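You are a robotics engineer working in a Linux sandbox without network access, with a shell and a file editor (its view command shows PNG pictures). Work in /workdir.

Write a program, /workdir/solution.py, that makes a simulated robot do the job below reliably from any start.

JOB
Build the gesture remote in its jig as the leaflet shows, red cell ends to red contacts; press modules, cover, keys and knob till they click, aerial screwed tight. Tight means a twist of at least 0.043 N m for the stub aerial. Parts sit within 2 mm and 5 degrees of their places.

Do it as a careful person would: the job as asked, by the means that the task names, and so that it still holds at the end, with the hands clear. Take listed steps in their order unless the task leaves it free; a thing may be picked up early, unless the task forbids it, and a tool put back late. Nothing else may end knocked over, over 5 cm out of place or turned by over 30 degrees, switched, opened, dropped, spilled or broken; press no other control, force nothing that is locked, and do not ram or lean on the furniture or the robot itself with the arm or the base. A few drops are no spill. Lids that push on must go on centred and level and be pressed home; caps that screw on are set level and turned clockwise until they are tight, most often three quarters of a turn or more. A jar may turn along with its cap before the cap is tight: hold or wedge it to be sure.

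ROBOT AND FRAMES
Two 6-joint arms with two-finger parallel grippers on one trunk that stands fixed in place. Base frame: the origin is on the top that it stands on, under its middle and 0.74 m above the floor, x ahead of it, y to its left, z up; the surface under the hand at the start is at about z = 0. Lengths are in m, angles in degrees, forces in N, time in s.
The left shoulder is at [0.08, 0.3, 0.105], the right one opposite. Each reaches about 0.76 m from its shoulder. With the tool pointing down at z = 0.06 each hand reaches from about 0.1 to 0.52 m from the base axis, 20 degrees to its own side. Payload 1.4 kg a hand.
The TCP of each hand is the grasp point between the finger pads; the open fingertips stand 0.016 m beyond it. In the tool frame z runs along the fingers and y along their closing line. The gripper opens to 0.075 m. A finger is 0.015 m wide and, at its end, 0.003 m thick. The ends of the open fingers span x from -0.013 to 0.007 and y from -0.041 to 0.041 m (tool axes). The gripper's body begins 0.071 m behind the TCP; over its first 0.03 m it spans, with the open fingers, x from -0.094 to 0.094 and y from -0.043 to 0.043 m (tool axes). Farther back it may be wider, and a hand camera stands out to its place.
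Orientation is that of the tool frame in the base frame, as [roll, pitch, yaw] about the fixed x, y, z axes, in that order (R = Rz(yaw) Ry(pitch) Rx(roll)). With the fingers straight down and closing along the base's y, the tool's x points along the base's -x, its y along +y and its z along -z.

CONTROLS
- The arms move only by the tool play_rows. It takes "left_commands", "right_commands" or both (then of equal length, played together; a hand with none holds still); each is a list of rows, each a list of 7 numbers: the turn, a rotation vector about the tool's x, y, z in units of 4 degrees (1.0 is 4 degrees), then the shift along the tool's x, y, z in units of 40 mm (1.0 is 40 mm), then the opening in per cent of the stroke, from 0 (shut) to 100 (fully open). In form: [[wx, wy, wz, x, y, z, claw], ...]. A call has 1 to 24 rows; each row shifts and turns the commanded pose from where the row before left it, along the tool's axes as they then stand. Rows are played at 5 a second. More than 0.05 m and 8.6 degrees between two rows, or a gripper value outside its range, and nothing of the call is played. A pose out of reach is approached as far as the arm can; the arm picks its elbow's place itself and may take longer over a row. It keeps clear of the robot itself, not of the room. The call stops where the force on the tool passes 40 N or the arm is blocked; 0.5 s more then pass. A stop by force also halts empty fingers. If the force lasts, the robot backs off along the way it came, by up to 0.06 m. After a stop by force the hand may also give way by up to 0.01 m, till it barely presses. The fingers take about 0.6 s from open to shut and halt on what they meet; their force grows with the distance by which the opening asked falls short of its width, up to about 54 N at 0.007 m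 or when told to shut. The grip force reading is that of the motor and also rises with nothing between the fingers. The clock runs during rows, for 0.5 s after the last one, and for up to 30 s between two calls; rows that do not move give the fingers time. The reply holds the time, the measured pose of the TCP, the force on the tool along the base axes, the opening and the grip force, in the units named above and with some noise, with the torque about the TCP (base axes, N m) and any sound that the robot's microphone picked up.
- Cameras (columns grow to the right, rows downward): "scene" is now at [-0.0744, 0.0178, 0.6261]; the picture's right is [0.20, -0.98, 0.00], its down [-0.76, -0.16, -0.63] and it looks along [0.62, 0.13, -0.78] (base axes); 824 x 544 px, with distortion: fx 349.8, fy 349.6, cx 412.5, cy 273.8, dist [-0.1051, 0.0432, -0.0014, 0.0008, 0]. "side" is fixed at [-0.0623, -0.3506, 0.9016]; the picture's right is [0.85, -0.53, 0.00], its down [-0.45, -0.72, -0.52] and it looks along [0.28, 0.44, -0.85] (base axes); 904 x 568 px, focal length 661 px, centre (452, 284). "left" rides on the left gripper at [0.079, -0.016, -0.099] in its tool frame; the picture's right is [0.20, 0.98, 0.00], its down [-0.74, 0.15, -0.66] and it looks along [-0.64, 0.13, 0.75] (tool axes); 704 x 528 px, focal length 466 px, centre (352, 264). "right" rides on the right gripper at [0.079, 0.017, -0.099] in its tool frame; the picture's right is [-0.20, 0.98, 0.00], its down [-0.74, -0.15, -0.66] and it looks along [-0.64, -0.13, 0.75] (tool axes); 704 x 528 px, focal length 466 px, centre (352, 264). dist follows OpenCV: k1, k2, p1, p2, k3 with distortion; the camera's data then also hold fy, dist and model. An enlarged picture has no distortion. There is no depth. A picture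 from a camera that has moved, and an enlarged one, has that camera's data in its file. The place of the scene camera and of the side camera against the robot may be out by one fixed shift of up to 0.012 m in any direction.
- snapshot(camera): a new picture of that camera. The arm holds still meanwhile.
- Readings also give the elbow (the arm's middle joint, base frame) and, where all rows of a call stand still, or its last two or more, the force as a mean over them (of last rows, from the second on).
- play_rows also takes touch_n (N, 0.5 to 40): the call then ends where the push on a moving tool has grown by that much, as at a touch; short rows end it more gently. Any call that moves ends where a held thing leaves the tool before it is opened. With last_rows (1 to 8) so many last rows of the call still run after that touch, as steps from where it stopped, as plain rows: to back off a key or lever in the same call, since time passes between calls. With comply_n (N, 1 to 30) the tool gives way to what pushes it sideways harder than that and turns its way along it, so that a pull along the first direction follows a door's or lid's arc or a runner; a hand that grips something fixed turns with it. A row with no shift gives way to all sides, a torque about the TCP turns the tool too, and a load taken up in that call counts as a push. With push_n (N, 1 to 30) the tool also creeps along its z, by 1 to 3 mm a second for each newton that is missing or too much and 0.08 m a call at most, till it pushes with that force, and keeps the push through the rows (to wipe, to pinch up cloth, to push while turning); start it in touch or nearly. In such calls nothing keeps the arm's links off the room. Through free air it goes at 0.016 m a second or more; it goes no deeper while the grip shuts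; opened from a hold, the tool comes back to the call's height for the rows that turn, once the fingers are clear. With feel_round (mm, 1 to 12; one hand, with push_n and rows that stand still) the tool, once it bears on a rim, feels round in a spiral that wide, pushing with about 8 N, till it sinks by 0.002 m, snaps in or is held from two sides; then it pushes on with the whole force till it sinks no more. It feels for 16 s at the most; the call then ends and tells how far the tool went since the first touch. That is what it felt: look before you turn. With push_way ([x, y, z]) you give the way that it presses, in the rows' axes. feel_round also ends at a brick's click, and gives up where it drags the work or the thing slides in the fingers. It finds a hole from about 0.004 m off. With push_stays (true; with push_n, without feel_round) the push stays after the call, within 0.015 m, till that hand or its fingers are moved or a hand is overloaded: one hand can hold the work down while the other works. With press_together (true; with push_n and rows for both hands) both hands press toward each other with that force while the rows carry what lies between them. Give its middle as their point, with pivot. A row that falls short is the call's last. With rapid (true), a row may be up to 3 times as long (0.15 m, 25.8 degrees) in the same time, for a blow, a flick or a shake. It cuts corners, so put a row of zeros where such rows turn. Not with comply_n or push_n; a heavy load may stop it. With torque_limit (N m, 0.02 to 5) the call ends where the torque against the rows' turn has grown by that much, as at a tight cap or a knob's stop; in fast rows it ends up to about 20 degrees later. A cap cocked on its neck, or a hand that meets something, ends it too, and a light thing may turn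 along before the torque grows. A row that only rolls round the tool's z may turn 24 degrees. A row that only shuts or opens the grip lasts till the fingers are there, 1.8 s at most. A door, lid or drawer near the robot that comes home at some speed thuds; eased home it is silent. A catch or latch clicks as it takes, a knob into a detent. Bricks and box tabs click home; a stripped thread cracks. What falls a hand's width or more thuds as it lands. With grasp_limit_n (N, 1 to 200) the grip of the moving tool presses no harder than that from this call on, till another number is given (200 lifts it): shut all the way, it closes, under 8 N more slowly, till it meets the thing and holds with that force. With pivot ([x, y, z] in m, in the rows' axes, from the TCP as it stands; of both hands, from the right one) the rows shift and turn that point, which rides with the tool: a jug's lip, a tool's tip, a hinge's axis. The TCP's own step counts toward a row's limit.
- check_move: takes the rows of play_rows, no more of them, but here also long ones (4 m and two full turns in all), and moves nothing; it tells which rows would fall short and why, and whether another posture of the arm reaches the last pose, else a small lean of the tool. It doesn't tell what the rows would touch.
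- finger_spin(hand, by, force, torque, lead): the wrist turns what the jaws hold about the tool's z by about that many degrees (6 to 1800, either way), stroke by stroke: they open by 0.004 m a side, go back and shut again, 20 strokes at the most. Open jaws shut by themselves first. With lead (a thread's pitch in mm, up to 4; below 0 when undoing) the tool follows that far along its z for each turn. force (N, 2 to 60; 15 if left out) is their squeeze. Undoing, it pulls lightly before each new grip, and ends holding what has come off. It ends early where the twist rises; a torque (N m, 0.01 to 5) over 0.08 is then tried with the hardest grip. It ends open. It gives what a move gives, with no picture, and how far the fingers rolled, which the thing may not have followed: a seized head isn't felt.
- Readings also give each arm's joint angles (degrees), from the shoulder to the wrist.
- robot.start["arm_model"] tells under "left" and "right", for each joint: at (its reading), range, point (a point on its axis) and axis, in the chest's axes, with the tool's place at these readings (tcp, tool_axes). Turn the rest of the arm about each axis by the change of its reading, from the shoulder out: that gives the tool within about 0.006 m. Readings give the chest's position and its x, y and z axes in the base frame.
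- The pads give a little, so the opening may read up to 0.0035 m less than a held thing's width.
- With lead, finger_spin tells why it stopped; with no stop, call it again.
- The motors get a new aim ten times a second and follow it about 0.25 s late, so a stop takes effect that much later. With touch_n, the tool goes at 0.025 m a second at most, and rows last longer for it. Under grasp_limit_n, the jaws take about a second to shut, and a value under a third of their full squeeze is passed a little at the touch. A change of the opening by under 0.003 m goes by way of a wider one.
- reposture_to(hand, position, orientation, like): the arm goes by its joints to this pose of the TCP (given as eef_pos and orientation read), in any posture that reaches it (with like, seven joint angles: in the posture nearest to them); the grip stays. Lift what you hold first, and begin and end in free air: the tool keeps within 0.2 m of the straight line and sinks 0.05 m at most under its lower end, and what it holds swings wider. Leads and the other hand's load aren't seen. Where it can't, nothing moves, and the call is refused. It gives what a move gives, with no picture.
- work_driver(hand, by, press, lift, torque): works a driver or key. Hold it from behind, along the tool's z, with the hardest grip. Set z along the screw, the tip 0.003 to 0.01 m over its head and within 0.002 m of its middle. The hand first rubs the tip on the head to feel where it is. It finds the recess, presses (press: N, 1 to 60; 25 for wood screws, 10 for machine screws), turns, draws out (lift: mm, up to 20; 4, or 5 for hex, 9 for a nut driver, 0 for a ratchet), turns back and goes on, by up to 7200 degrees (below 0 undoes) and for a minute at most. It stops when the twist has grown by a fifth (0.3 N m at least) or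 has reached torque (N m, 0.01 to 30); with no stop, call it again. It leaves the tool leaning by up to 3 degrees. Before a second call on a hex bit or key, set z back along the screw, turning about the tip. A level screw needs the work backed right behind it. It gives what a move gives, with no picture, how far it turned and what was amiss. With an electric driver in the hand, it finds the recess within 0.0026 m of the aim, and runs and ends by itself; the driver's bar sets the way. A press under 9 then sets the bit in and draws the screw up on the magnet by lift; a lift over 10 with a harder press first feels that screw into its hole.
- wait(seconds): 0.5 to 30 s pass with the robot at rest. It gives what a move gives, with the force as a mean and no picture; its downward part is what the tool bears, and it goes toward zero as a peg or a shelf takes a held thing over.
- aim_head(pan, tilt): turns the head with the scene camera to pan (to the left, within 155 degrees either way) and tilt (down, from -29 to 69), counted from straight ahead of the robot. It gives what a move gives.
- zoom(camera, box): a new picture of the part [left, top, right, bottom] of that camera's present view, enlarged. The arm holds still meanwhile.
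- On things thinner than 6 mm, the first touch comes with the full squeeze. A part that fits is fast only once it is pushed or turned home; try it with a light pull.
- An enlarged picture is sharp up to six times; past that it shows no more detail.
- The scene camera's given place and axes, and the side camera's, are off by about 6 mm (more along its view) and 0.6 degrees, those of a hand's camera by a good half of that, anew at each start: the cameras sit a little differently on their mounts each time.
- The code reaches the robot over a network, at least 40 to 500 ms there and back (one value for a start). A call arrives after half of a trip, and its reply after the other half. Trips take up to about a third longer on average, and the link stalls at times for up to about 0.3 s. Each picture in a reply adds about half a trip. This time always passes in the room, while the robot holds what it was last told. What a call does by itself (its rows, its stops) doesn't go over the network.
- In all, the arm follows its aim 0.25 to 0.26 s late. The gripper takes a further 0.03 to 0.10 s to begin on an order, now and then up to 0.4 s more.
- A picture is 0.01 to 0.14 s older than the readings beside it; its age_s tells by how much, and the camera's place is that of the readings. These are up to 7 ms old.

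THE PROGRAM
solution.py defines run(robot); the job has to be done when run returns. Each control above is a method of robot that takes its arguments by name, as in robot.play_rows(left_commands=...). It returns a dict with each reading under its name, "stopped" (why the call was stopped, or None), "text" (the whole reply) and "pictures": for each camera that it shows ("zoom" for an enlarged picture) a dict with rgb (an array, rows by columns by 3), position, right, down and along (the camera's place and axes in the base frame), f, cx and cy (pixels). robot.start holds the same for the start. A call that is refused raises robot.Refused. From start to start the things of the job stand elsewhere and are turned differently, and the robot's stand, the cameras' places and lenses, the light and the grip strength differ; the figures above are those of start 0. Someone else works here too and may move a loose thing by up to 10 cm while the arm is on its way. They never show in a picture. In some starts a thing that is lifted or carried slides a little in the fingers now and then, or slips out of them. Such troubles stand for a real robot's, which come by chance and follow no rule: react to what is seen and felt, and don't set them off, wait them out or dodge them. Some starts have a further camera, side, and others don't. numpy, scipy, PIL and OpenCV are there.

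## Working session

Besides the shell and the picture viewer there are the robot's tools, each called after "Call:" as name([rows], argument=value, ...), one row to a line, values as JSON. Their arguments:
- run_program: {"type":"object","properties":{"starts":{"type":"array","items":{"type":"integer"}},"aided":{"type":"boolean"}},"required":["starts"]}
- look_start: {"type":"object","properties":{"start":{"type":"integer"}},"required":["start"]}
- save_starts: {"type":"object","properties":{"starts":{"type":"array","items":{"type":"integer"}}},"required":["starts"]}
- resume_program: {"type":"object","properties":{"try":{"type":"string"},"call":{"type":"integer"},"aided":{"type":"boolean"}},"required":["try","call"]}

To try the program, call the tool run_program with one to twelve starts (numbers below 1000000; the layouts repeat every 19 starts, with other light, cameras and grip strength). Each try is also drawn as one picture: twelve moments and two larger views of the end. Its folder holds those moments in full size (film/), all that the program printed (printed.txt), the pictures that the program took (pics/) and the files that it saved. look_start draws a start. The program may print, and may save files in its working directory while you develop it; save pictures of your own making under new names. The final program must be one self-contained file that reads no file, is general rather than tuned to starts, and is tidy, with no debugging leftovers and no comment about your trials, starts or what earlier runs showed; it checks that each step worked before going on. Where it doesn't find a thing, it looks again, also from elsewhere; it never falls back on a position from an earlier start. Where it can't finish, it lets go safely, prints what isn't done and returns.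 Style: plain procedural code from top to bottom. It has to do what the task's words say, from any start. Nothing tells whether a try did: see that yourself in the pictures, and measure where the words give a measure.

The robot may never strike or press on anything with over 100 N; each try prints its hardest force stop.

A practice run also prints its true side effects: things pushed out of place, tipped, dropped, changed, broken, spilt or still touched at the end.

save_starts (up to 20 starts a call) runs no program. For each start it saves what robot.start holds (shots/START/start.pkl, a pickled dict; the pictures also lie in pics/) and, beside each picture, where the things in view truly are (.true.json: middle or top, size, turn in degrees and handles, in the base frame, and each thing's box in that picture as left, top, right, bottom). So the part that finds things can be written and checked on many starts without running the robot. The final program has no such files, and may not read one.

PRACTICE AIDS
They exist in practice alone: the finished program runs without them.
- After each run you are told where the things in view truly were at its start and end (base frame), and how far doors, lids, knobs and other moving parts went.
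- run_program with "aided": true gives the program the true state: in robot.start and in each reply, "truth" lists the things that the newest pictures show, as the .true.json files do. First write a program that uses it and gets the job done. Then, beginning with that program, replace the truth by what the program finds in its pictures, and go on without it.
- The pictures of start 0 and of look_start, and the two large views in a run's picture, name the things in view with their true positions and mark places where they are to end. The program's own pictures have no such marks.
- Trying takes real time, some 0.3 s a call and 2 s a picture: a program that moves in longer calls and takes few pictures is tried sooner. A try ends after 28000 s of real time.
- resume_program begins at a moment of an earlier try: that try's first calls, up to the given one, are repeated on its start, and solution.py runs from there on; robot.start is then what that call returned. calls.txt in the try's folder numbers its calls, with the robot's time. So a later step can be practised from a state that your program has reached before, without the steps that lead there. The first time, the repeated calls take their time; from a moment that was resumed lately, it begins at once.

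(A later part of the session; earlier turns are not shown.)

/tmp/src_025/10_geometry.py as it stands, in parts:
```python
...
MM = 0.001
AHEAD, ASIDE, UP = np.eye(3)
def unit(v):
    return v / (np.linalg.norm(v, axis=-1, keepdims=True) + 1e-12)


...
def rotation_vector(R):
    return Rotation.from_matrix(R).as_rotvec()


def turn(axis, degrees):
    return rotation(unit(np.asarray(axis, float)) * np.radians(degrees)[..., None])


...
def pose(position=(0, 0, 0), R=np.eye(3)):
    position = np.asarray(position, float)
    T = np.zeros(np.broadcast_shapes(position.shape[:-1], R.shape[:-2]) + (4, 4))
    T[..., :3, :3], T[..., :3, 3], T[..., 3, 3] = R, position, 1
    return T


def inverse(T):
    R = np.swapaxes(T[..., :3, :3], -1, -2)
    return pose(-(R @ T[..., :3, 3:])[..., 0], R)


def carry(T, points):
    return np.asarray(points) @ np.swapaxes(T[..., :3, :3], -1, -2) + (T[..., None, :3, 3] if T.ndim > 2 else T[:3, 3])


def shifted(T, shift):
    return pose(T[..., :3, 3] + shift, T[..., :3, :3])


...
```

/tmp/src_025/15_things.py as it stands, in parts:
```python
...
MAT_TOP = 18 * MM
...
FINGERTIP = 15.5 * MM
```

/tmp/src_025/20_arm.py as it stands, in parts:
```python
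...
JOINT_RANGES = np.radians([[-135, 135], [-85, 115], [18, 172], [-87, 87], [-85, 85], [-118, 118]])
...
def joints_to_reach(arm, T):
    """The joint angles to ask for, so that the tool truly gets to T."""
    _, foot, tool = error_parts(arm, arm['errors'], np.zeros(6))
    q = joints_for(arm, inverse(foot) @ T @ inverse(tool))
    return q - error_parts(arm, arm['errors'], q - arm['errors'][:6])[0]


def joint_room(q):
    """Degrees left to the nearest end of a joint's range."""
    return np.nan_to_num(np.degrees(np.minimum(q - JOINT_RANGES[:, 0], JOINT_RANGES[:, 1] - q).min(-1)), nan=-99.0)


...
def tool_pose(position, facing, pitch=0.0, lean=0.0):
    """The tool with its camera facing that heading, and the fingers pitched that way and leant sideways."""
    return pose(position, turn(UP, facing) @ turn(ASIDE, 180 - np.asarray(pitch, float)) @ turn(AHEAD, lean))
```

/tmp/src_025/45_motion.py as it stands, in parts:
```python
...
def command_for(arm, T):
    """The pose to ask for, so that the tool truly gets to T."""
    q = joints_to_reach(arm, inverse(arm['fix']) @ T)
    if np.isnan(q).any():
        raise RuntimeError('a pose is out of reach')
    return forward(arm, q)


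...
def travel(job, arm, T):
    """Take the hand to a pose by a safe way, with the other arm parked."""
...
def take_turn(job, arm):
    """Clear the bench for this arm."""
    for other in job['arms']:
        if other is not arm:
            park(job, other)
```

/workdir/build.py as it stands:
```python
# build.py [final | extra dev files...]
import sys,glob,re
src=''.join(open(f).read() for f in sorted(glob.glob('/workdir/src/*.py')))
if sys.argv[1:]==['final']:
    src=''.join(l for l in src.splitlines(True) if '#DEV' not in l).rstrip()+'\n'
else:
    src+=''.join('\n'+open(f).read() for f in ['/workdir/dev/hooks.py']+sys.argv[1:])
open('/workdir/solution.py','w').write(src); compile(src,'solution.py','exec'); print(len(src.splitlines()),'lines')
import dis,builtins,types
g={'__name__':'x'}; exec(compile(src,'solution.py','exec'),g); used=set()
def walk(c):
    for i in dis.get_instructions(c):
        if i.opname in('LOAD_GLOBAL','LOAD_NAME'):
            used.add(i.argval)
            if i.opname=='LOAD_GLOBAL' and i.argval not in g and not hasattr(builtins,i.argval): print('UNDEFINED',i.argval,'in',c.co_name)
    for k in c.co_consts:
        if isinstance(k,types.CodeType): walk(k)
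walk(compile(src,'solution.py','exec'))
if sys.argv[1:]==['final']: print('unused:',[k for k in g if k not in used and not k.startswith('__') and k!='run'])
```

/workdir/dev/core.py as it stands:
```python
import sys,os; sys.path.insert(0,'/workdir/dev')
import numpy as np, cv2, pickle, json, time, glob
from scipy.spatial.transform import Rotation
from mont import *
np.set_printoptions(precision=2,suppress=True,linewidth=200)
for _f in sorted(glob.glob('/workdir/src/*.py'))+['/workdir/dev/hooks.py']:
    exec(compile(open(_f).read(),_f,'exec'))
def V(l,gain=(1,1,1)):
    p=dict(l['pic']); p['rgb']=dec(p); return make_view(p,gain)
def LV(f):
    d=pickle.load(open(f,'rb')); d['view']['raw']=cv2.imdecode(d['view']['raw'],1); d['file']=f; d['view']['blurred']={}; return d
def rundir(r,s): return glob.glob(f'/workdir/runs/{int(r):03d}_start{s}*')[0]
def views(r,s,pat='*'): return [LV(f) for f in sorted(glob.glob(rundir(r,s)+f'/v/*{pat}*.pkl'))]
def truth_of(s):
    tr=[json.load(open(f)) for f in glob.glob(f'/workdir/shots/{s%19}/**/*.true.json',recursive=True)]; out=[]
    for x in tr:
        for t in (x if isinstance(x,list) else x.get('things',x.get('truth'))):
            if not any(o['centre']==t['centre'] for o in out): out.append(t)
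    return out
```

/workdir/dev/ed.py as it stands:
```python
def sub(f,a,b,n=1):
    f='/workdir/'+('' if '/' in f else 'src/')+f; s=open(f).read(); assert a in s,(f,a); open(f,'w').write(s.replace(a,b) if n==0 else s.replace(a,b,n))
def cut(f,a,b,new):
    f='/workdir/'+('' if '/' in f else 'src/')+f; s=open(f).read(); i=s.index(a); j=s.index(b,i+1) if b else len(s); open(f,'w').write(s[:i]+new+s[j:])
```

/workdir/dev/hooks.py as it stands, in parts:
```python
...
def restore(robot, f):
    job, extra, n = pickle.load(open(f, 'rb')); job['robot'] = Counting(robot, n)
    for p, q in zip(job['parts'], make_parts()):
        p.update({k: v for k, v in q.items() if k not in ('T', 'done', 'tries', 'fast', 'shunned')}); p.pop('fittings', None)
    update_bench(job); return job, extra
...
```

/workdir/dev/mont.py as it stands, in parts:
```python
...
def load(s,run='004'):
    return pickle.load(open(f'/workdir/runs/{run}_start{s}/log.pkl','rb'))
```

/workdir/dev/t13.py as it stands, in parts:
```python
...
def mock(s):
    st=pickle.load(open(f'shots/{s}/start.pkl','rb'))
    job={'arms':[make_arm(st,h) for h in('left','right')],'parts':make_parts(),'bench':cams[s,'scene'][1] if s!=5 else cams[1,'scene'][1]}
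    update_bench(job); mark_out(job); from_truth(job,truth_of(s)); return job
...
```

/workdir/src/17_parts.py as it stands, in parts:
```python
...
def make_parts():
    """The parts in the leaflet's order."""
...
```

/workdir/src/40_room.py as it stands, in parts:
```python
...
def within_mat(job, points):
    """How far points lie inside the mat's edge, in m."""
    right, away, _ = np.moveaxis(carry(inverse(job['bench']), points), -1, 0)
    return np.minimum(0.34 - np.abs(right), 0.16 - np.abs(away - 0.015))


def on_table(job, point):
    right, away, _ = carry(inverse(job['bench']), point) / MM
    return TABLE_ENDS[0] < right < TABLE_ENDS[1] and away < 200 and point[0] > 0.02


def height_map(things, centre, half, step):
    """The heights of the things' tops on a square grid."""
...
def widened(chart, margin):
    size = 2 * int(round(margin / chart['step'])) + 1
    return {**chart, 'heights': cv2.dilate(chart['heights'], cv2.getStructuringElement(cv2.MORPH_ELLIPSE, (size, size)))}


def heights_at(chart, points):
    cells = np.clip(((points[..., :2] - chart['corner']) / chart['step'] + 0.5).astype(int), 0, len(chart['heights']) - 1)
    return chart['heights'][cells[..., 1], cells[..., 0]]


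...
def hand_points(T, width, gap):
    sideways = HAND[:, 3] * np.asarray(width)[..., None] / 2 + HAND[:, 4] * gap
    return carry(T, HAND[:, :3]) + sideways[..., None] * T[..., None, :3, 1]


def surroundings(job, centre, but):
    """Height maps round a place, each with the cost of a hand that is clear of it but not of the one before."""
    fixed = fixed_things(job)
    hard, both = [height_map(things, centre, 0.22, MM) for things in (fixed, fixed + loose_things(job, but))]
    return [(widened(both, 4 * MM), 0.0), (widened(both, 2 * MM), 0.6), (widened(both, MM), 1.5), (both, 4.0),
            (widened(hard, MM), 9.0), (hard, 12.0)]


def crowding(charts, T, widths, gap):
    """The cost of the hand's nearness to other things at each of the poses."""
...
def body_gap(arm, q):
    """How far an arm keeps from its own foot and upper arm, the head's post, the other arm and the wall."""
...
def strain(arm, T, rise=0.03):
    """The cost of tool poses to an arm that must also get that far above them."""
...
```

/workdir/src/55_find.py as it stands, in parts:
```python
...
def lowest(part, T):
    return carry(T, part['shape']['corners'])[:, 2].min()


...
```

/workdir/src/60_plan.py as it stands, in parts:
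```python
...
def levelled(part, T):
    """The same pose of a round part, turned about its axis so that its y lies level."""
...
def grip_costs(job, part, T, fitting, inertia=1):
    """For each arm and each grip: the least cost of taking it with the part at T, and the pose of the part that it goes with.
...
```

View /tmp/a.png

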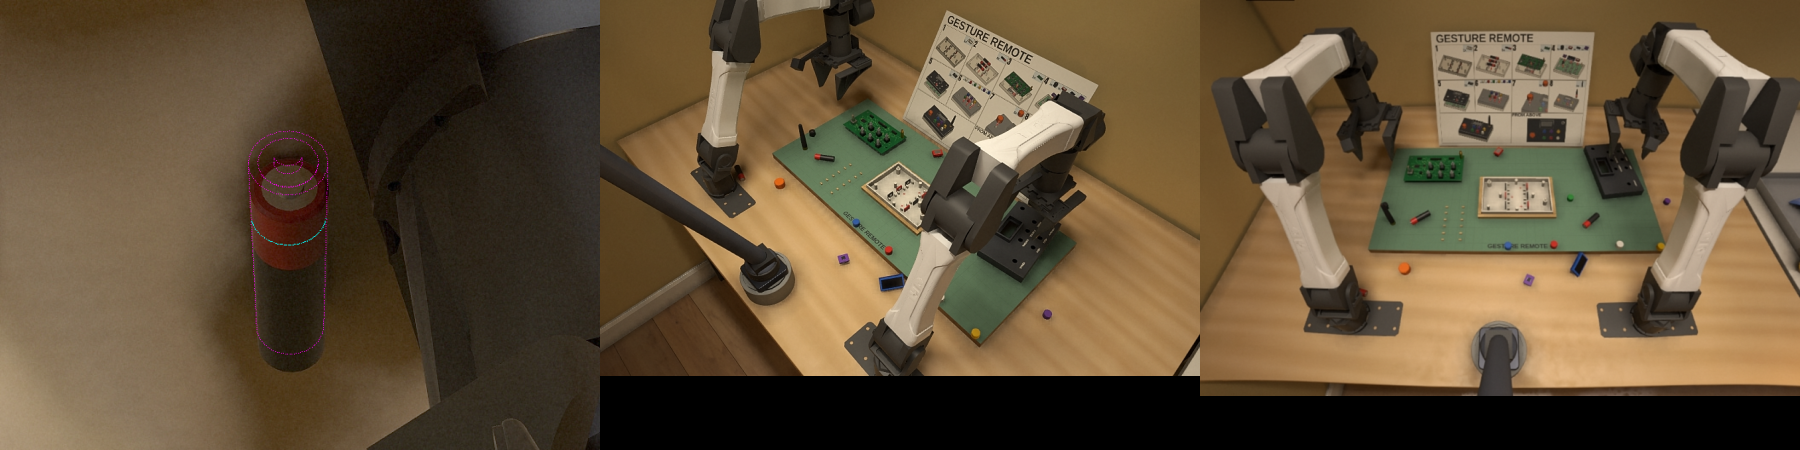

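```bash
cd /workdir; grep -l check_move dev/* old/* src/* 2>/dev/null | head; grep -h -m3 "check_move" -r dev old | head -5; ls runs/027_start105/cp; sed -n '/^def restore/,/^def /p' dev/hooks.py; cat > /tmp/t2.py <<'EOF'
import sys; sys.path.insert(0,'dev')
from t13 import *
job=mock(10); p=[q for q in job['parts'] if q['kind']=='cell' and q['T'][0,3]<0.12][0]
print(job['arms'][0]['foot'], JOINT_RANGES*57.3)
f,pi,le=[a.ravel() for a in np.meshgrid(np.arange(0,360,15.),np.arange(-50,51,10.),np.arange(-50,51,10.))]
R=tool_pose(np.zeros(3),f,pi,le)[:,:3,:3]
ch=surroundings(job,p['T'][:3,3],None)
for name,pt in (('behind far',[0.107,0.322,0.009]),('far end',[0.122,0.340,0.004]),('top',[0.116,0.322,0.016])):
  for side in (-1,0,1):
    tip=np.array([1.5,38.5*side,15.5])*MM
    T=pose(np.array(pt)-R@tip,R)
    c=crowding(ch,T,np.full(len(T),0.075*abs(side)),0.0)
    for arm in job['arms']:
        s=strain(arm,T,0.015)+c; i=s.argmin()
        if np.isfinite(s[i]): print(name,side,arm['side'],np.isfinite(s).sum(),'%.1f'%s[i],f[i],pi[i],le[i],'gap %.0f'%(1000*body_gap(arm,joints_to_reach(arm,T[i]))),np.degrees(joints_to_reach(arm,T[i])).round(), c[i])
EOF
python /tmp/t2.py
```

```text
dev/x_body.py
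                rep = robot.check_move(**{arm['side'] + '_commands': [row(A, B, claw) for A, B in zip(way, way[1:])]})
0080_calibrated.pkl
0094_over_cell.pkl
0111_after_cell.pkl
0129_over_cell.pkl
0147_after_cell.pkl
0257_after_cell.pkl
0260_after_cell.pkl
0263_after_cell.pkl
0266_after_cell.pkl
0269_after_cell.pkl
0272_after_cell.pkl
0275_after_cell.pkl
0278_after_cell.pkl
0281_after_cell.pkl
0284_after_cell.pkl
0287_after_cell.pkl
0290_after_cell.pkl
def restore(robot, f):
    job, extra, n = pickle.load(open(f, 'rb')); job['robot'] = Counting(robot, n)
    for p, q in zip(job['parts'], make_parts()):
        p.update({k: v for k, v in q.items() if k not in ('T', 'done', 'tries', 'fast', 'shunned')}); p.pop('fittings', None)
    update_bench(job); return job, extra
def log_truth(job, part, arm=None):
[0.06 0.3  0.  ] [[-135.01  135.01]
 [ -85.01  115.01]
 [  18.    172.01]
 [ -87.01   87.01]
 [ -85.01   85.01]
 [-118.01  118.01]]
behind far -1 left 13 24.0 315.0 -30.0 0.0 gap -1 [-15.  -2. 145.  64. -15.  27.] 9.0
behind far 0 left 20 23.7 345.0 -20.0 40.0 gap 1 [ 34.  12. 138.  72.  13.  47.] 9.0
behind far 1 left 17 14.7 60.0 -30.0 0.0 gap 3 [ 38.   1. 142.  65.  11. -19.] 4.0
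far end -1 left 45 2.3 330.0 -20.0 0.0 gap 12 [  7.  -8. 145.  60. -12.  35.] 0.0
far end 0 left 107 3.3 0.0 -10.0 30.0 gap 10 [ 44.   0. 141.  67.  15.  45.] 0.0
far end 0 right 1 27.6 30.0 0.0 -50.0 gap -1 [ 72.  71.  35.  35. -34.  55.] 9.0
far end 1 left 47 1.7 60.0 -20.0 0.0 gap 16 [ 37.  -5. 142.  61.   8. -22.] 0.0
top -1 left 43 11.7 330.0 -30.0 10.0 gap 14 [  6.   5. 138.  67.  -8.  31.] 9.0
top -1 right 3 27.5 15.0 -10.0 -50.0 gap -2 [ 74.  61.  50.  26. -29.  75.] 9.0
top 0 left 68 13.6 345.0 -20.0 40.0 gap 10 [ 33.  12. 136.  74.  14.  46.] 9.0
top 0 right 1 32.5 15.0 -10.0 -40.0 gap -6 [ 74.  64.  43.  41. -27.  70.] 9.0
top 1 left 55 11.5 30.0 -20.0 -10.0 gap 11 [  4.  -5. 142.  66.  -0. -24.] 9.0
```

```bash
cd /workdir; cp -r src /tmp/src_027; cat > /tmp/e1.py <<'EOF'
import sys; sys.path.insert(0,'dev')
from ed import *
open('src/60_plan.py','a').write('''

def plan_shove(job, part, most):
    """Choose how a fingertip slides a cornered part to where it is easier to grip; None if that would cost more than most."""
    T, shape, level = part['T'], part['shape'], lowest(part, part['T'])
    middle, corners = carry(T, shape['middle']), carry(T, shape['corners'])
    before, after = surroundings(job, middle, None), surroundings(job, middle, part)
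    near = widened(height_map([(shape, T)], middle, 0.22, MM), 8 * MM)
    facing, pitch, lean, finger = [a.ravel() for a in np.meshgrid(np.arange(0, 360, 15.0), (-30, -15, 0, 15), (-20, 0, 20), (-1, 0, 1))]
    hands = tool_pose(np.zeros(3), facing, pitch, lean) @ pose(np.outer(finger, -0.0385 * ASIDE) - [1.5 * MM, 0, FINGERTIP])
    openings, moves, best = 0.075 * np.abs(finger), [], None
    for move in np.concatenate([turn(UP, np.arange(0, 360, 20.0)) @ AHEAD * length for length in (0.04, 0.07)]):
        passed = corners + np.linspace(0.2, 1, 6)[:, None, None] * move
        if (np.all(heights_at(after[3][0], passed) < passed[..., 2] + 3 * MM) and on_table(job, middle + 2 * move)
                and within_mat(job, middle + move) * np.sign(level - MAT_TOP / 2) > 0.025):
            moves.append(((grip_costs(job, part, shifted(T, move), False, 0)[0] + part['costs']).min() + 4, move))
    for cost, move in sorted(moves, key=lambda pair: pair[0]):
        across = np.cross(UP, unit(move))
        for off in (0, -0.35, 0.35) if cost < most else []:
            line = middle + off * np.ptp(corners @ across) * across - np.arange(0, 0.13, MM)[:, None] * unit(move)
            firsts = shifted(hands, np.r_[line[np.flatnonzero(heights_at(near, line))[-1], :2], level + 6 * MM])
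            room = crowding(before, firsts, openings, 0.0)
            which = np.flatnonzero(room < 9)
            way = np.stack([shifted(firsts[which], share * move) for share in (0, 0.4, 0.8, 1.2)])
            room = np.max([room[which]] + [crowding(after, tools, openings[which], 0.0) for tools in way[1:]], 0)
            for arm in job['arms'] if len(which) else []:
                costs = cost + 3 * abs(off) + room + np.maximum(strain(arm, way).max(0), strain(arm, shifted(way[0], 0.03 * UP), 0))
                if costs.min() < most:
                    most, i = costs.min(), costs.argmin()
                    best = {'arm': arm, 'opening': openings[which[i]], 'first': way[0, i], 'move': move}
                    best['cost'] = most  #DEV
    return best
''')
EOF
python /tmp/e1.py; python build.py; sed -n '/^def shifted/,/^def /p;/^def pose/,/^def /p' src/10_geometry.py; cat > dev/t34.py <<'EOF'
from t13 import *
def show(job,p,tag):
    t0=time.time(); c=(grip_costs(job,p,levelled(p,p['T']),False,0)[0]+p['costs']).min()
    s=plan_shove(job,p,40); m=carry(p['T'],p['shape']['middle'])
    print(tag,np.round(m/MM),'pick %.1f'%c,s and (s['arm']['side'],'%.1f'%s['cost'],s['opening'],np.round(s['move']/MM),np.round(s['first'][:3,3]/MM),np.round(s['first'][:3,2],2),'gap %.0f'%(1000*body_gap(s['arm'],joints_to_reach(s['arm'],s['first'])))),'%.1fs'%(time.time()-t0))
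job=mock(10); show(job,[q for q in job['parts'] if q['kind']=='cell' and q['T'][0,3]<0.12][0],'10')
for f in sorted(glob.glob('runs/027_start111/cp/*after_screen*'))[::2]:
    job=pickle.load(open(f,'rb'))[0]; p=job['parts'][4]; q=make_parts()[4]; p.update({k:q[k] for k in('grips','widths','costs','fitting','shunned')}); show(job,p,f[-28:])
EOF
python dev/t34.py
```

```text
2477 lines
def pose(position=(0, 0, 0), R=np.eye(3)):
    position = np.asarray(position, float)
    T = np.zeros(np.broadcast_shapes(position.shape[:-1], R.shape[:-2]) + (4, 4))
    T[..., :3, :3], T[..., :3, 3], T[..., 3, 3] = R, position, 1
    return T


def inverse(T):
def shifted(T, shift):
    return pose(T[..., :3, 3] + shift, T[..., :3, :3])


def nudged(T, step, about=None):
10 [113. 306.   7.] pick inf None 0.1s
0383_after_screen_module.pkl [ 191. -278.   12.] pick 2.7 ('right', '7.1', np.float64(0.0), array([-7., 39.,  0.]), array([ 201., -303.,   21.]), array([-0.33, -0.09, -0.94]), 'gap 37') 1.4s
0429_after_screen_module.pkl [ 191. -279.   12.] pick inf ('right', '7.0', np.float64(0.075), array([-7., 39.,  0.]), array([ 212., -277.,   34.]), array([ 0.17,  0.3 , -0.94]), 'gap 18') 1.2s
0537_after_screen_module.pkl [ 184. -288.    9.] pick 27.9 ('right', '7.9', np.float64(0.075), array([-20., -35.,   0.]), array([ 234., -258.,   32.]), array([ 0.27, -0.32, -0.91]), 'gap 31') 1.4s
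0543_after_screen_module.pkl [ 184. -288.    9.] pick 27.9 ('right', '7.9', np.float64(0.075), array([-20., -35.,   0.]), array([ 234., -258.,   32.]), array([ 0.27, -0.32, -0.91]), 'gap 31') 1.4s
0561_after_screen_module.pkl [ 181. -287.    9.] pick 22.8 ('right', '6.6', np.float64(0.0), array([ -7., -39.,   0.]), array([ 191., -250.,   21.]), array([-0.17, -0.3 , -0.94]), 'gap 37') 0.8s
0602_after_screen_module.pkl [ 182. -284.    9.] pick 22.0 ('right', '6.9', np.float64(0.0), array([ -7., -39.,   0.]), array([ 192., -246.,   21.]), array([-0.17, -0.3 , -0.94]), 'gap 39') 1.1s
```

```bash
cd /workdir; cat > /tmp/t3.py <<'EOF'
import sys; sys.path.insert(0,'dev')
from t13 import *
job=mock(10); p=[q for q in job['parts'] if q['kind']=='cell' and q['T'][0,3]<0.12][0]
T=p['T']; middle=T[:3,3]; corners=carry(T,p['shape']['corners']); after=surroundings(job,middle,p); print(lowest(p,T), corners[:,2].min())
for a in range(0,360,40):
    move=turn(UP,a)@AHEAD*0.04; passed = corners + np.linspace(0.2, 1, 6)[:, None, None] * move
    print(a,(heights_at(after[3][0], passed) - passed[..., 2]).max(), on_table(job,middle+2*move), within_mat(job,middle+move), (grip_costs(job, p, shifted(T, move), False, 0)[0] + p['costs']).min(),(grip_costs(job, p, shifted(T, 1.75*move), False, 0)[0] + p['costs']).min())
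EOF
python /tmp/t3.py
```

```text
-0.011296831003786733 -0.011296831003786733
0 0.011296831003786733 True -0.0519782936079026 3.5351684917324437 1.102182970954429
40 0.011296831003786733 True -0.06133651588305836 8.536779372340739 1.2118966375264155
80 0.011296831003786733 True -0.08503236650106119 inf 18.33174958275829
120 0.08129683130180995 True -0.11197829360771835 inf inf
160 0.08129683130180995 True -0.1295659984392237 inf inf
200 0.08129683130180995 True -0.12956599843936376 inf inf
240 0.07047674559831651 True -0.11197829360807357 inf inf
280 0.011296831003786733 True -0.08503236650146631 inf inf
320 0.011296831003786733 True -0.061336515883324144 11.526293658882688 2.563203244998834
```

```bash
cd /workdir; cat > /tmp/e1.py <<'EOF'
import sys; sys.path.insert(0,'dev')
from ed import *
sub('dev/t34.py',"""job=mock(10); show(job,[q for q in job['parts'] if q['kind']=='cell' and q['T'][0,3]<0.12][0],'10')""","""job=mock(10); p=[q for q in job['parts'] if q['kind']=='cell' and q['T'][0,3]<0.12][0]; p['T']=pose([0.113,0.306,0.007],turn(UP,-105)); show(job,p,'10')
job=pickle.load(open('runs/027_start105/cp/0257_after_cell.pkl','rb'))[0]; p=[q for q in job['parts'] if not q['done']][0]; q=make_parts()[0]; p.update({k:q[k] for k in('grips','widths','costs','fitting','shunned')}); show(job,p,'105'); print(p['T'].round(2), lowest(p,p['T']))""")
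EOF
python /tmp/e1.py; python dev/t34.py | head -7; sed -n '/^def way_to_ground/,/^def /p;/^def lowest/,/^def /p' src/*.py
```

```text
10 [113. 306.   7.] pick inf ('left', '29.4', np.float64(0.075), array([66., 24.,  0.]), array([140., 318.,  19.]), array([-0.13, -0.48, -0.87]), 'gap -7') 3.1s
105 [110. 313.   7.] pick inf ('left', '22.2', np.float64(0.0), array([ 12., -69.,   0.]), array([123., 346.,  20.]), array([-0.41,  0.07, -0.91]), 'gap 2') 2.9s
[[-0.25  0.97 -0.01  0.11]
 [-0.97 -0.25 -0.02  0.31]
 [-0.02  0.01  1.    0.01]
 [ 0.    0.    0.    1.  ]] 0.0
0383_after_screen_module.pkl [ 191. -278.   12.] pick 2.7 ('right', '7.1', np.float64(0.0), array([-7., 39.,  0.]), array([ 201., -303.,   21.]), array([-0.33, -0.09, -0.94]), 'gap 37') 1.4s
def lowest(part, T):
    return carry(T, part['shape']['corners'])[:, 2].min()


def way_to_ground(view, part, T):
def way_to_ground(view, part, T):
    """The shift along the line of sight that sets a part on the mat or the table, unless it lies well above them."""
    gap = min((lowest(part, T) - level for level in (0.0, MAT_TOP)), key=abs)
    sight = carry(T, part['shape']['middle']) - view['T'][:3, 3]
    return -gap * (gap < 4 * MM) * sight / sight[2]


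def agreement(job, view, part, T):
```

```bash
cd /workdir; cat dev/x_body.py | cut -c1-170; cat > dev/x_rake.py <<'EOF'
def row(A, B, claw):
    D = inverse(A) @ B
    return [float(x) for x in np.r_[np.degrees(rotation_vector(D[:3, :3])) / 4, D[:3, 3] / 0.04]] + [claw]
def run(robot):
    job, _ = restore(robot, '/workdir/runs/027_start105/cp/0147_after_cell.pkl')
    arm = job['arms'][0]
    take_turn(job, arm); travel(job, arm, tool_pose([0.22, 0.33, 0.1], 10, -10))
    f, pi, le = [a.ravel() for a in np.meshgrid(np.arange(0, 360, 15.), np.arange(-50, 51, 10.), np.arange(-40, 41, 10.))]
    R = tool_pose(np.zeros(3), f, pi, le)[:, :3, :3]
    out = []
    for name, pt in (('behind', [0.105, 0.325, 0.007]), ('behind2', [0.108, 0.335, 0.007]), ('pass', [0.119, 0.30, 0.006]), ('far end', [0.122, 0.340, 0.006])):
        for side in (-1, 0, 1):
            T = pose(np.array(pt) - R @ (np.array([1.5, 38.5 * side, 15.5]) * MM), R)
            q = joints_to_reach(arm, T); ok = (joint_room(q) > 2) & (hand_points(T, np.full(len(T), 0.075 * abs(side)), 0.0)[..., 2].min(1) > 0.001)
            gap = np.where(ok, body_gap(arm, np.nan_to_num(q)), -1)
            for i in np.argsort(-gap)[[0, 3, 8, 20]]:
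                if gap[i] == -1: continue
                way = [arm['read'], command_for(arm, shifted(T[i], [0.06, 0.02, 0.04])), command_for(arm, shifted(T[i], [0.03, 0.01, 0.0])), command_for(arm, T[i]), command_for(arm, shifted(T[i], 0.02 * UP))]
                rep = robot.check_move(left_commands=[row(A, B, 100.0 * abs(side)) for A, B in zip(way, way[1:])])
                print(name, side, f[i], pi[i], le[i], 'gap %.0f' % (gap[i] / MM), {k: str(v)[:150] for k, v in rep.items() if k not in ('text', 'pictures', 'stopped', 'time')} if not out else rep['text'][:230].replace('\n', ' ').replace("the arm would meet the robot's body", 'BODY')); out.append(1)
EOF
python build.py dev/x_rake.py
```

```text
def run(robot):
    job = make_job(robot); rng = np.random.default_rng(2); out = []
    def row(A, B, claw):
        D = inverse(A) @ B
        return [float(x) for x in np.r_[np.degrees(rotation_vector(D[:3, :3])) / 4, D[:3, 3] / 0.04]] + [claw]
    for arm, claw in ((job['arms'][0], 25.0), (job['arms'][1], 80.0), (job['arms'][1], 25.0)):
        arm['wall'], arm['keep off'], arm['claw'] = 9, POST_BALLS, claw
        play(job, arm, [], 4); n = 0
        while n < 600:
            r, a, z = rng.uniform(0.04, 0.33), rng.uniform(-100, 100), rng.uniform(0.0, 0.12) * rng.uniform(0.0, 1) + 0.018
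            tilt, way = rng.uniform(0, 52), rng.uniform(0, 360)
            T = pose(arm['foot'] + turn(UP, a) @ [r, 0, z], turn(turn(UP, way) @ AHEAD, tilt) @ tool_pose(np.zeros(3), rng.uniform(0, 360))[:3, :3])
            q = joints_for(arm, T)
            if not joint_room(q) > 2 or T[0, 3] < 0.06: continue
            own = body_gap(arm, q)
            if not -0.015 < own < 0.025: continue
            q0 = joints_for(arm, arm['read']); q1 = q.copy(); q1[1:4] = q0[1:4]
            way = forward(arm, np.vstack([np.linspace(q0, q1, 4), np.linspace(q1, q, 5)[1:]]))
            try:
                rep = robot.check_move(**{arm['side'] + '_commands': [row(A, B, claw) for A, B in zip(way, way[1:])]})
            except robot.Refused as e:
                rep = {'text': 'REFUSED ' + str(e)}
            out.append((arm['side'], claw, q, own, rep['text'])); n += 1
    pickle.dump(out, open('body.pkl', 'wb'))
2498 lines
```

Call:
resume_program(try="027_start105", call=147)

```text
start 105: the program ran to its end; ended at 228 s after 50 calls; force stops 0; side effects: none; picture: runs/028_start105/film.png
truly, at the start (base frame, m): red-tipped cell middle [0.28, -0.213, 0.025], turned 131.0 degrees; red-tipped cell middle [0.287, 0.189, 0.025], turned 126.0 degrees; red-tipped cell middle [0.113, 0.306, 0.007], turned -105.0 degrees; main board middle [0.44, 0.175, 0.043], turned -90.0 degrees; tilt module middle [0.142, -0.062, 0.006], turned -25.0 degrees; screen module middle [0.177, -0.173, 0.009], turned 148.0 degrees; radio module middle [0.5, 0.006, 0.025], turned 148.0 degrees; buzzer middle [0.319, 0.282, 0.025], turned 118.0 degrees; remote cover middle [0.433, -0.294, 0.036], turned 7.0 degrees; blue key cap middle [0.215, -0.018, 0.024],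 turned -26.0 degrees; purple key cap middle [0.348, -0.429, 0.006], turned 78.0 degrees; yellow key cap middle [0.211, -0.362, 0.024], turned 82.0 degrees; green key cap middle [0.346, -0.173, 0.024], turned 113.0 degrees; red key cap middle [0.218, -0.12, 0.024], turned 124.0 degrees; white key cap middle [0.217, -0.268, 0.024], turned -47.0 degrees; speed knob middle [0.165, 0.209, 0.008], turned 134.0 degrees
truly, at the end (base frame, m): red-tipped cell middle [0.378, -0.041, 0.028], turned -90.0 degrees; red-tipped cell middle [0.35, -0.04, 0.028], turned 90.0 degrees; red-tipped cell middle [0.113, 0.306, 0.007], turned -105.0 degrees; main board middle [0.44, 0.175, 0.043], turned -90.0 degrees; tilt module middle [0.142, -0.062, 0.006], turned -25.0 degrees; screen module middle [0.177, -0.173, 0.009], turned 148.0 degrees; radio module middle [0.5, 0.006, 0.025], turned 148.0 degrees; buzzer middle [0.319, 0.282, 0.025], turned 118.0 degrees; remote cover middle [0.433, -0.294, 0.036], turned 8.0 degrees; blue key cap middle [0.215, -0.018, 0.024], turned -26.0 degrees; purple key cap middle [0.348, -0.429, 0.006], turned 78.0 degrees; yellow key cap middle [0.211, -0.362, 0.024], turned 82.0 degrees; green key cap middle [0.346, -0.173, 0.024], turned 113.0 degrees; red key cap middle [0.218, -0.12, 0.024], turned 124.0 degrees; white key cap middle [0.217, -0.268, 0.024], turned -46.0 degrees; speed knob middle [0.165, 0.209, 0.008], turned 134.0 degrees
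0 gap -2 left hand would fall short: row 1, 2, 3, 4 (row 1: BODY; short by 0.008 m and 5.0 degrees; no clear posture reaches the last pose from here; it does with the tool turned by [15.0, 21.0, 15.0] degrees
behind2 -1 45.0 -20.0 -40.0 gap -9 left hand would fall short: row 3, 4 (row 3: BODY; short by 0.007 m and 0.0 degrees; no clear posture reaches the last pose from here)
behind2 0 30.0 -20.0 -30.0 gap 8 every row is in reach
behind2 0 30.0 -30.0 -20.0 gap 4 every row is in reach
behind2 0 15.0 -10.0 -40.0 gap 3 every row is in reach
behind2 0 345.0 -10.0 30.0 gap -1 every row is in reach
behind2 1 45.0 -30.0 0.0 gap 14 every row is in reach
behind2 1 60.0 -20.0 0.0 gap 10 every row is in reach
behind2 1 45.0 -10.0 0.0 gap 3 every row is in reach
behind2 1 0.0 -20.0 40.0 gap -5 left hand would fall short: row 3, 4 (row 3: BODY; short by 0.024 m and 0.0 degrees; no clear posture reaches the last pose from here; it does with the tool turned by [-14.0, 0.0, 5.0] degrees about 
pass -1 15.0 -20.0 -40.0 gap 21 every row is in reach
pass -1 0.0 -20.0 -40.0 gap 8 left hand would fall short: row 3, 4 (row 3: BODY; short by 0.031 m and 0.0 degrees; another posture of the arm reaches the last pose)
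pass -1 285.0 -20.0 0.0 gap 5 every row is in reach
pass -1 270.0 -30.0 0.0 gap -2 every row is in reach
pass 0 15.0 -30.0 -20.0 gap 22 every row is in reach
pass 0 15.0 -20.0 -20.0 gap 17 every row is in reach
pass 0 30.0 -20.0 -10.0 gap 11 every row is in reach
pass 0 315.0 -10.0 40.0 gap 8 every row is in reach
pass 1 15.0 -30.0 0.0 gap 22 every row is in reach
pass 1 60.0 -30.0 0.0 gap 18 every row is in reach
pass 1 0.0 -30.0 0.0 gap 13 every row is in reach
pass 1 15.0 -20.0 10.0 gap 3 every row is in reach
far end -1 300.0 -30.0 0.0 gap 16 every row is in reach
far end -1 330.0 -20.0 0.0 gap 13 every row is in reach
far end -1 30.0 -20.0 -40.0 gap 7 left hand would fall short: row 4 (row 4: BODY; short by 0.014 m and 0.0 degrees; another posture of the arm reaches the last pose)
far end -1 330.0 0.0 0.0 gap 1 every row is in reach
far end 0 345.0 -20.0 30.0 gap 21 every row is in reach
far end 0 345.0 -10.0 40.0 gap 19 every row is in reach
far end 0 330.0 -20.0 30.0 gap 15 every row is in reach
far end 0 330.0 0.0 40.0 gap 10 every row is in reach
far end 1 45.0 -30.0 0.0 gap 28 every row is in reach
far end 1 60.0 -20.0 0.0 gap 22 every row is in reach
far end 1 75.0 -20.0 0.0 gap 14 every row is in reach
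far end 1 75.0 -10.0 10.0 gap 5 every row is in reach
```

```bash
cd /workdir; cat > /tmp/e1.py <<'EOF'
import sys; sys.path.insert(0,'dev')
from ed import *
sub('src/60_plan.py',"(-30, -15, 0, 15), (-20, 0, 20), (-1, 0, 1))]","(-30, -20, -10, 10), (-20, 0, 20), (-1, 0, 1))]")
sub('src/60_plan.py',"for off in (0, -0.35, 0.35) if cost < most else []:","for off in (0, -0.25, 0.25, -0.45, 0.45) if cost < most else []:")
sub('src/60_plan.py',"""                    best['cost'] = most  #DEV""","""                    best['cost'] = most  #DEV
                    if 'verbose' in job: print(most.round(1), cost.round(1), off, np.round(move / MM), room[i], facing[which[i]], pitch[which[i]], lean[which[i]], finger[which[i]], np.round(body_gap(arm, joints_to_reach(arm, np.r_[way[:, i], [shifted(way[0, i], 0.03 * UP)]])) / MM), np.round(line[np.flatnonzero(heights_at(near, line))[-1], :2] / MM))  #DEV""")
sub('dev/t34.py',"    t0=time.time(); c=","    job['verbose']=1; t0=time.time(); c=")
EOF
python /tmp/e1.py; python build.py; python dev/t34.py | head -32
```

```text
2478 lines
27.0 4.8 0.45 [66. 24.  0.] 4.0 60.0 -30 0 1 [-2. 24. 49. 75. -2.] [102. 324.]
10 [113. 306.   7.] pick inf ('left', '27.0', np.float64(0.075), array([66., 24.,  0.]), array([140., 313.,  19.]), array([-0.25, -0.43, -0.87]), 'gap -2') 4.2s
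22.9 4.3 0.45 [66. 24.  0.] 4.0 60.0 -30 0 1 [ 1. 27. 53. 80.  1.] [ 99. 331.]
17.0 8.0 0.45 [ 12. -69.   0.] 1.5 45.0 -20 -20 0 [ 7. 11. 12. 15.  7.] [119. 345.]
105 [110. 313.   7.] pick inf ('left', '17.0', np.float64(0.0), array([ 12., -69.,   0.]), array([127., 346.,  19.]), array([-0.47,  0.01, -0.88]), 'gap 7') 3.5s
[[-0.25  0.97 -0.01  0.11]
 [-0.97 -0.25 -0.02  0.31]
 [-0.02  0.01  1.    0.01]
 [ 0.    0.    0.    1.  ]] 0.0
7.3 5.0 0 [-7. 39.  0.] 0.6 255.0 -10 20 0 [34. 29. 23. 17. 33.] [ 196. -303.]
0383_after_screen_module.pkl [ 191. -278.   12.] pick 2.7 ('right', '7.3', np.float64(0.0), array([-7., 39.,  0.]), array([ 200., -308.,   20.]), array([-0.29,  0.25, -0.93]), 'gap 34') 1.8s
7.2 4.8 0 [-20.  35.   0.] 0.6 285.0 -20 -20 -1 [46. 36. 27. 20. 40.] [ 202. -298.]
6.5 4.9 0 [-7. 39.  0.] 0.6 300.0 -20 -20 -1 [50. 43. 38. 34. 45.] [ 195. -303.]
0429_after_screen_module.pkl [ 191. -279.   12.] pick inf ('right', '6.5', np.float64(0.075), array([-7., 39.,  0.]), array([ 227., -297.,   32.]), array([ 0.14,  0.45, -0.88]), 'gap 50') 1.4s
7.8 5.4 0 [-20. -35.   0.] 0.6 75.0 -20 20 1 [32. 27. 24. 20. 37.] [ 202. -258.]
0537_after_screen_module.pkl [ 184. -288.    9.] pick 27.9 ('right', '7.8', np.float64(0.075), array([-20., -35.,   0.]), array([ 234., -255.,   32.]), array([ 0.25, -0.4 , -0.88]), 'gap 32') 2.0s
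7.8 5.4 0 [-20. -35.   0.] 0.6 75.0 -20 20 1 [32. 27. 24. 20. 37.] [ 202. -258.]
0543_after_screen_module.pkl [ 184. -288.    9.] pick 27.9 ('right', '7.8', np.float64(0.075), array([-20., -35.,   0.]), array([ 234., -255.,   32.]), array([ 0.25, -0.4 , -0.88]), 'gap 32') 2.0s
7.4 5.4 0 [ -7. -39.   0.] 0.0 345.0 10 20 0 [29. 24. 22. 15. 29.] [ 187. -253.]
0561_after_screen_module.pkl [ 181. -287.    9.] pick 22.8 ('right', '7.4', np.float64(0.0), array([ -7., -39.,   0.]), array([ 187., -248.,   21.]), array([ 0.07, -0.37, -0.93]), 'gap 29') 1.5s
8.1 5.6 0 [-20. -35.   0.] 0.6 75.0 -20 20 1 [30. 24. 21. 19. 35.] [ 199. -254.]
7.3 5.7 0 [ -7. -39.   0.] 0.0 345.0 10 20 0 [30. 25. 22. 18. 31.] [ 188. -250.]
0602_after_screen_module.pkl [ 182. -284.    9.] pick 22.0 ('right', '7.3', np.float64(0.0), array([ -7., -39.,   0.]), array([ 188., -244.,   21.]), array([ 0.07, -0.37, -0.93]), 'gap 30') 1.5s
```

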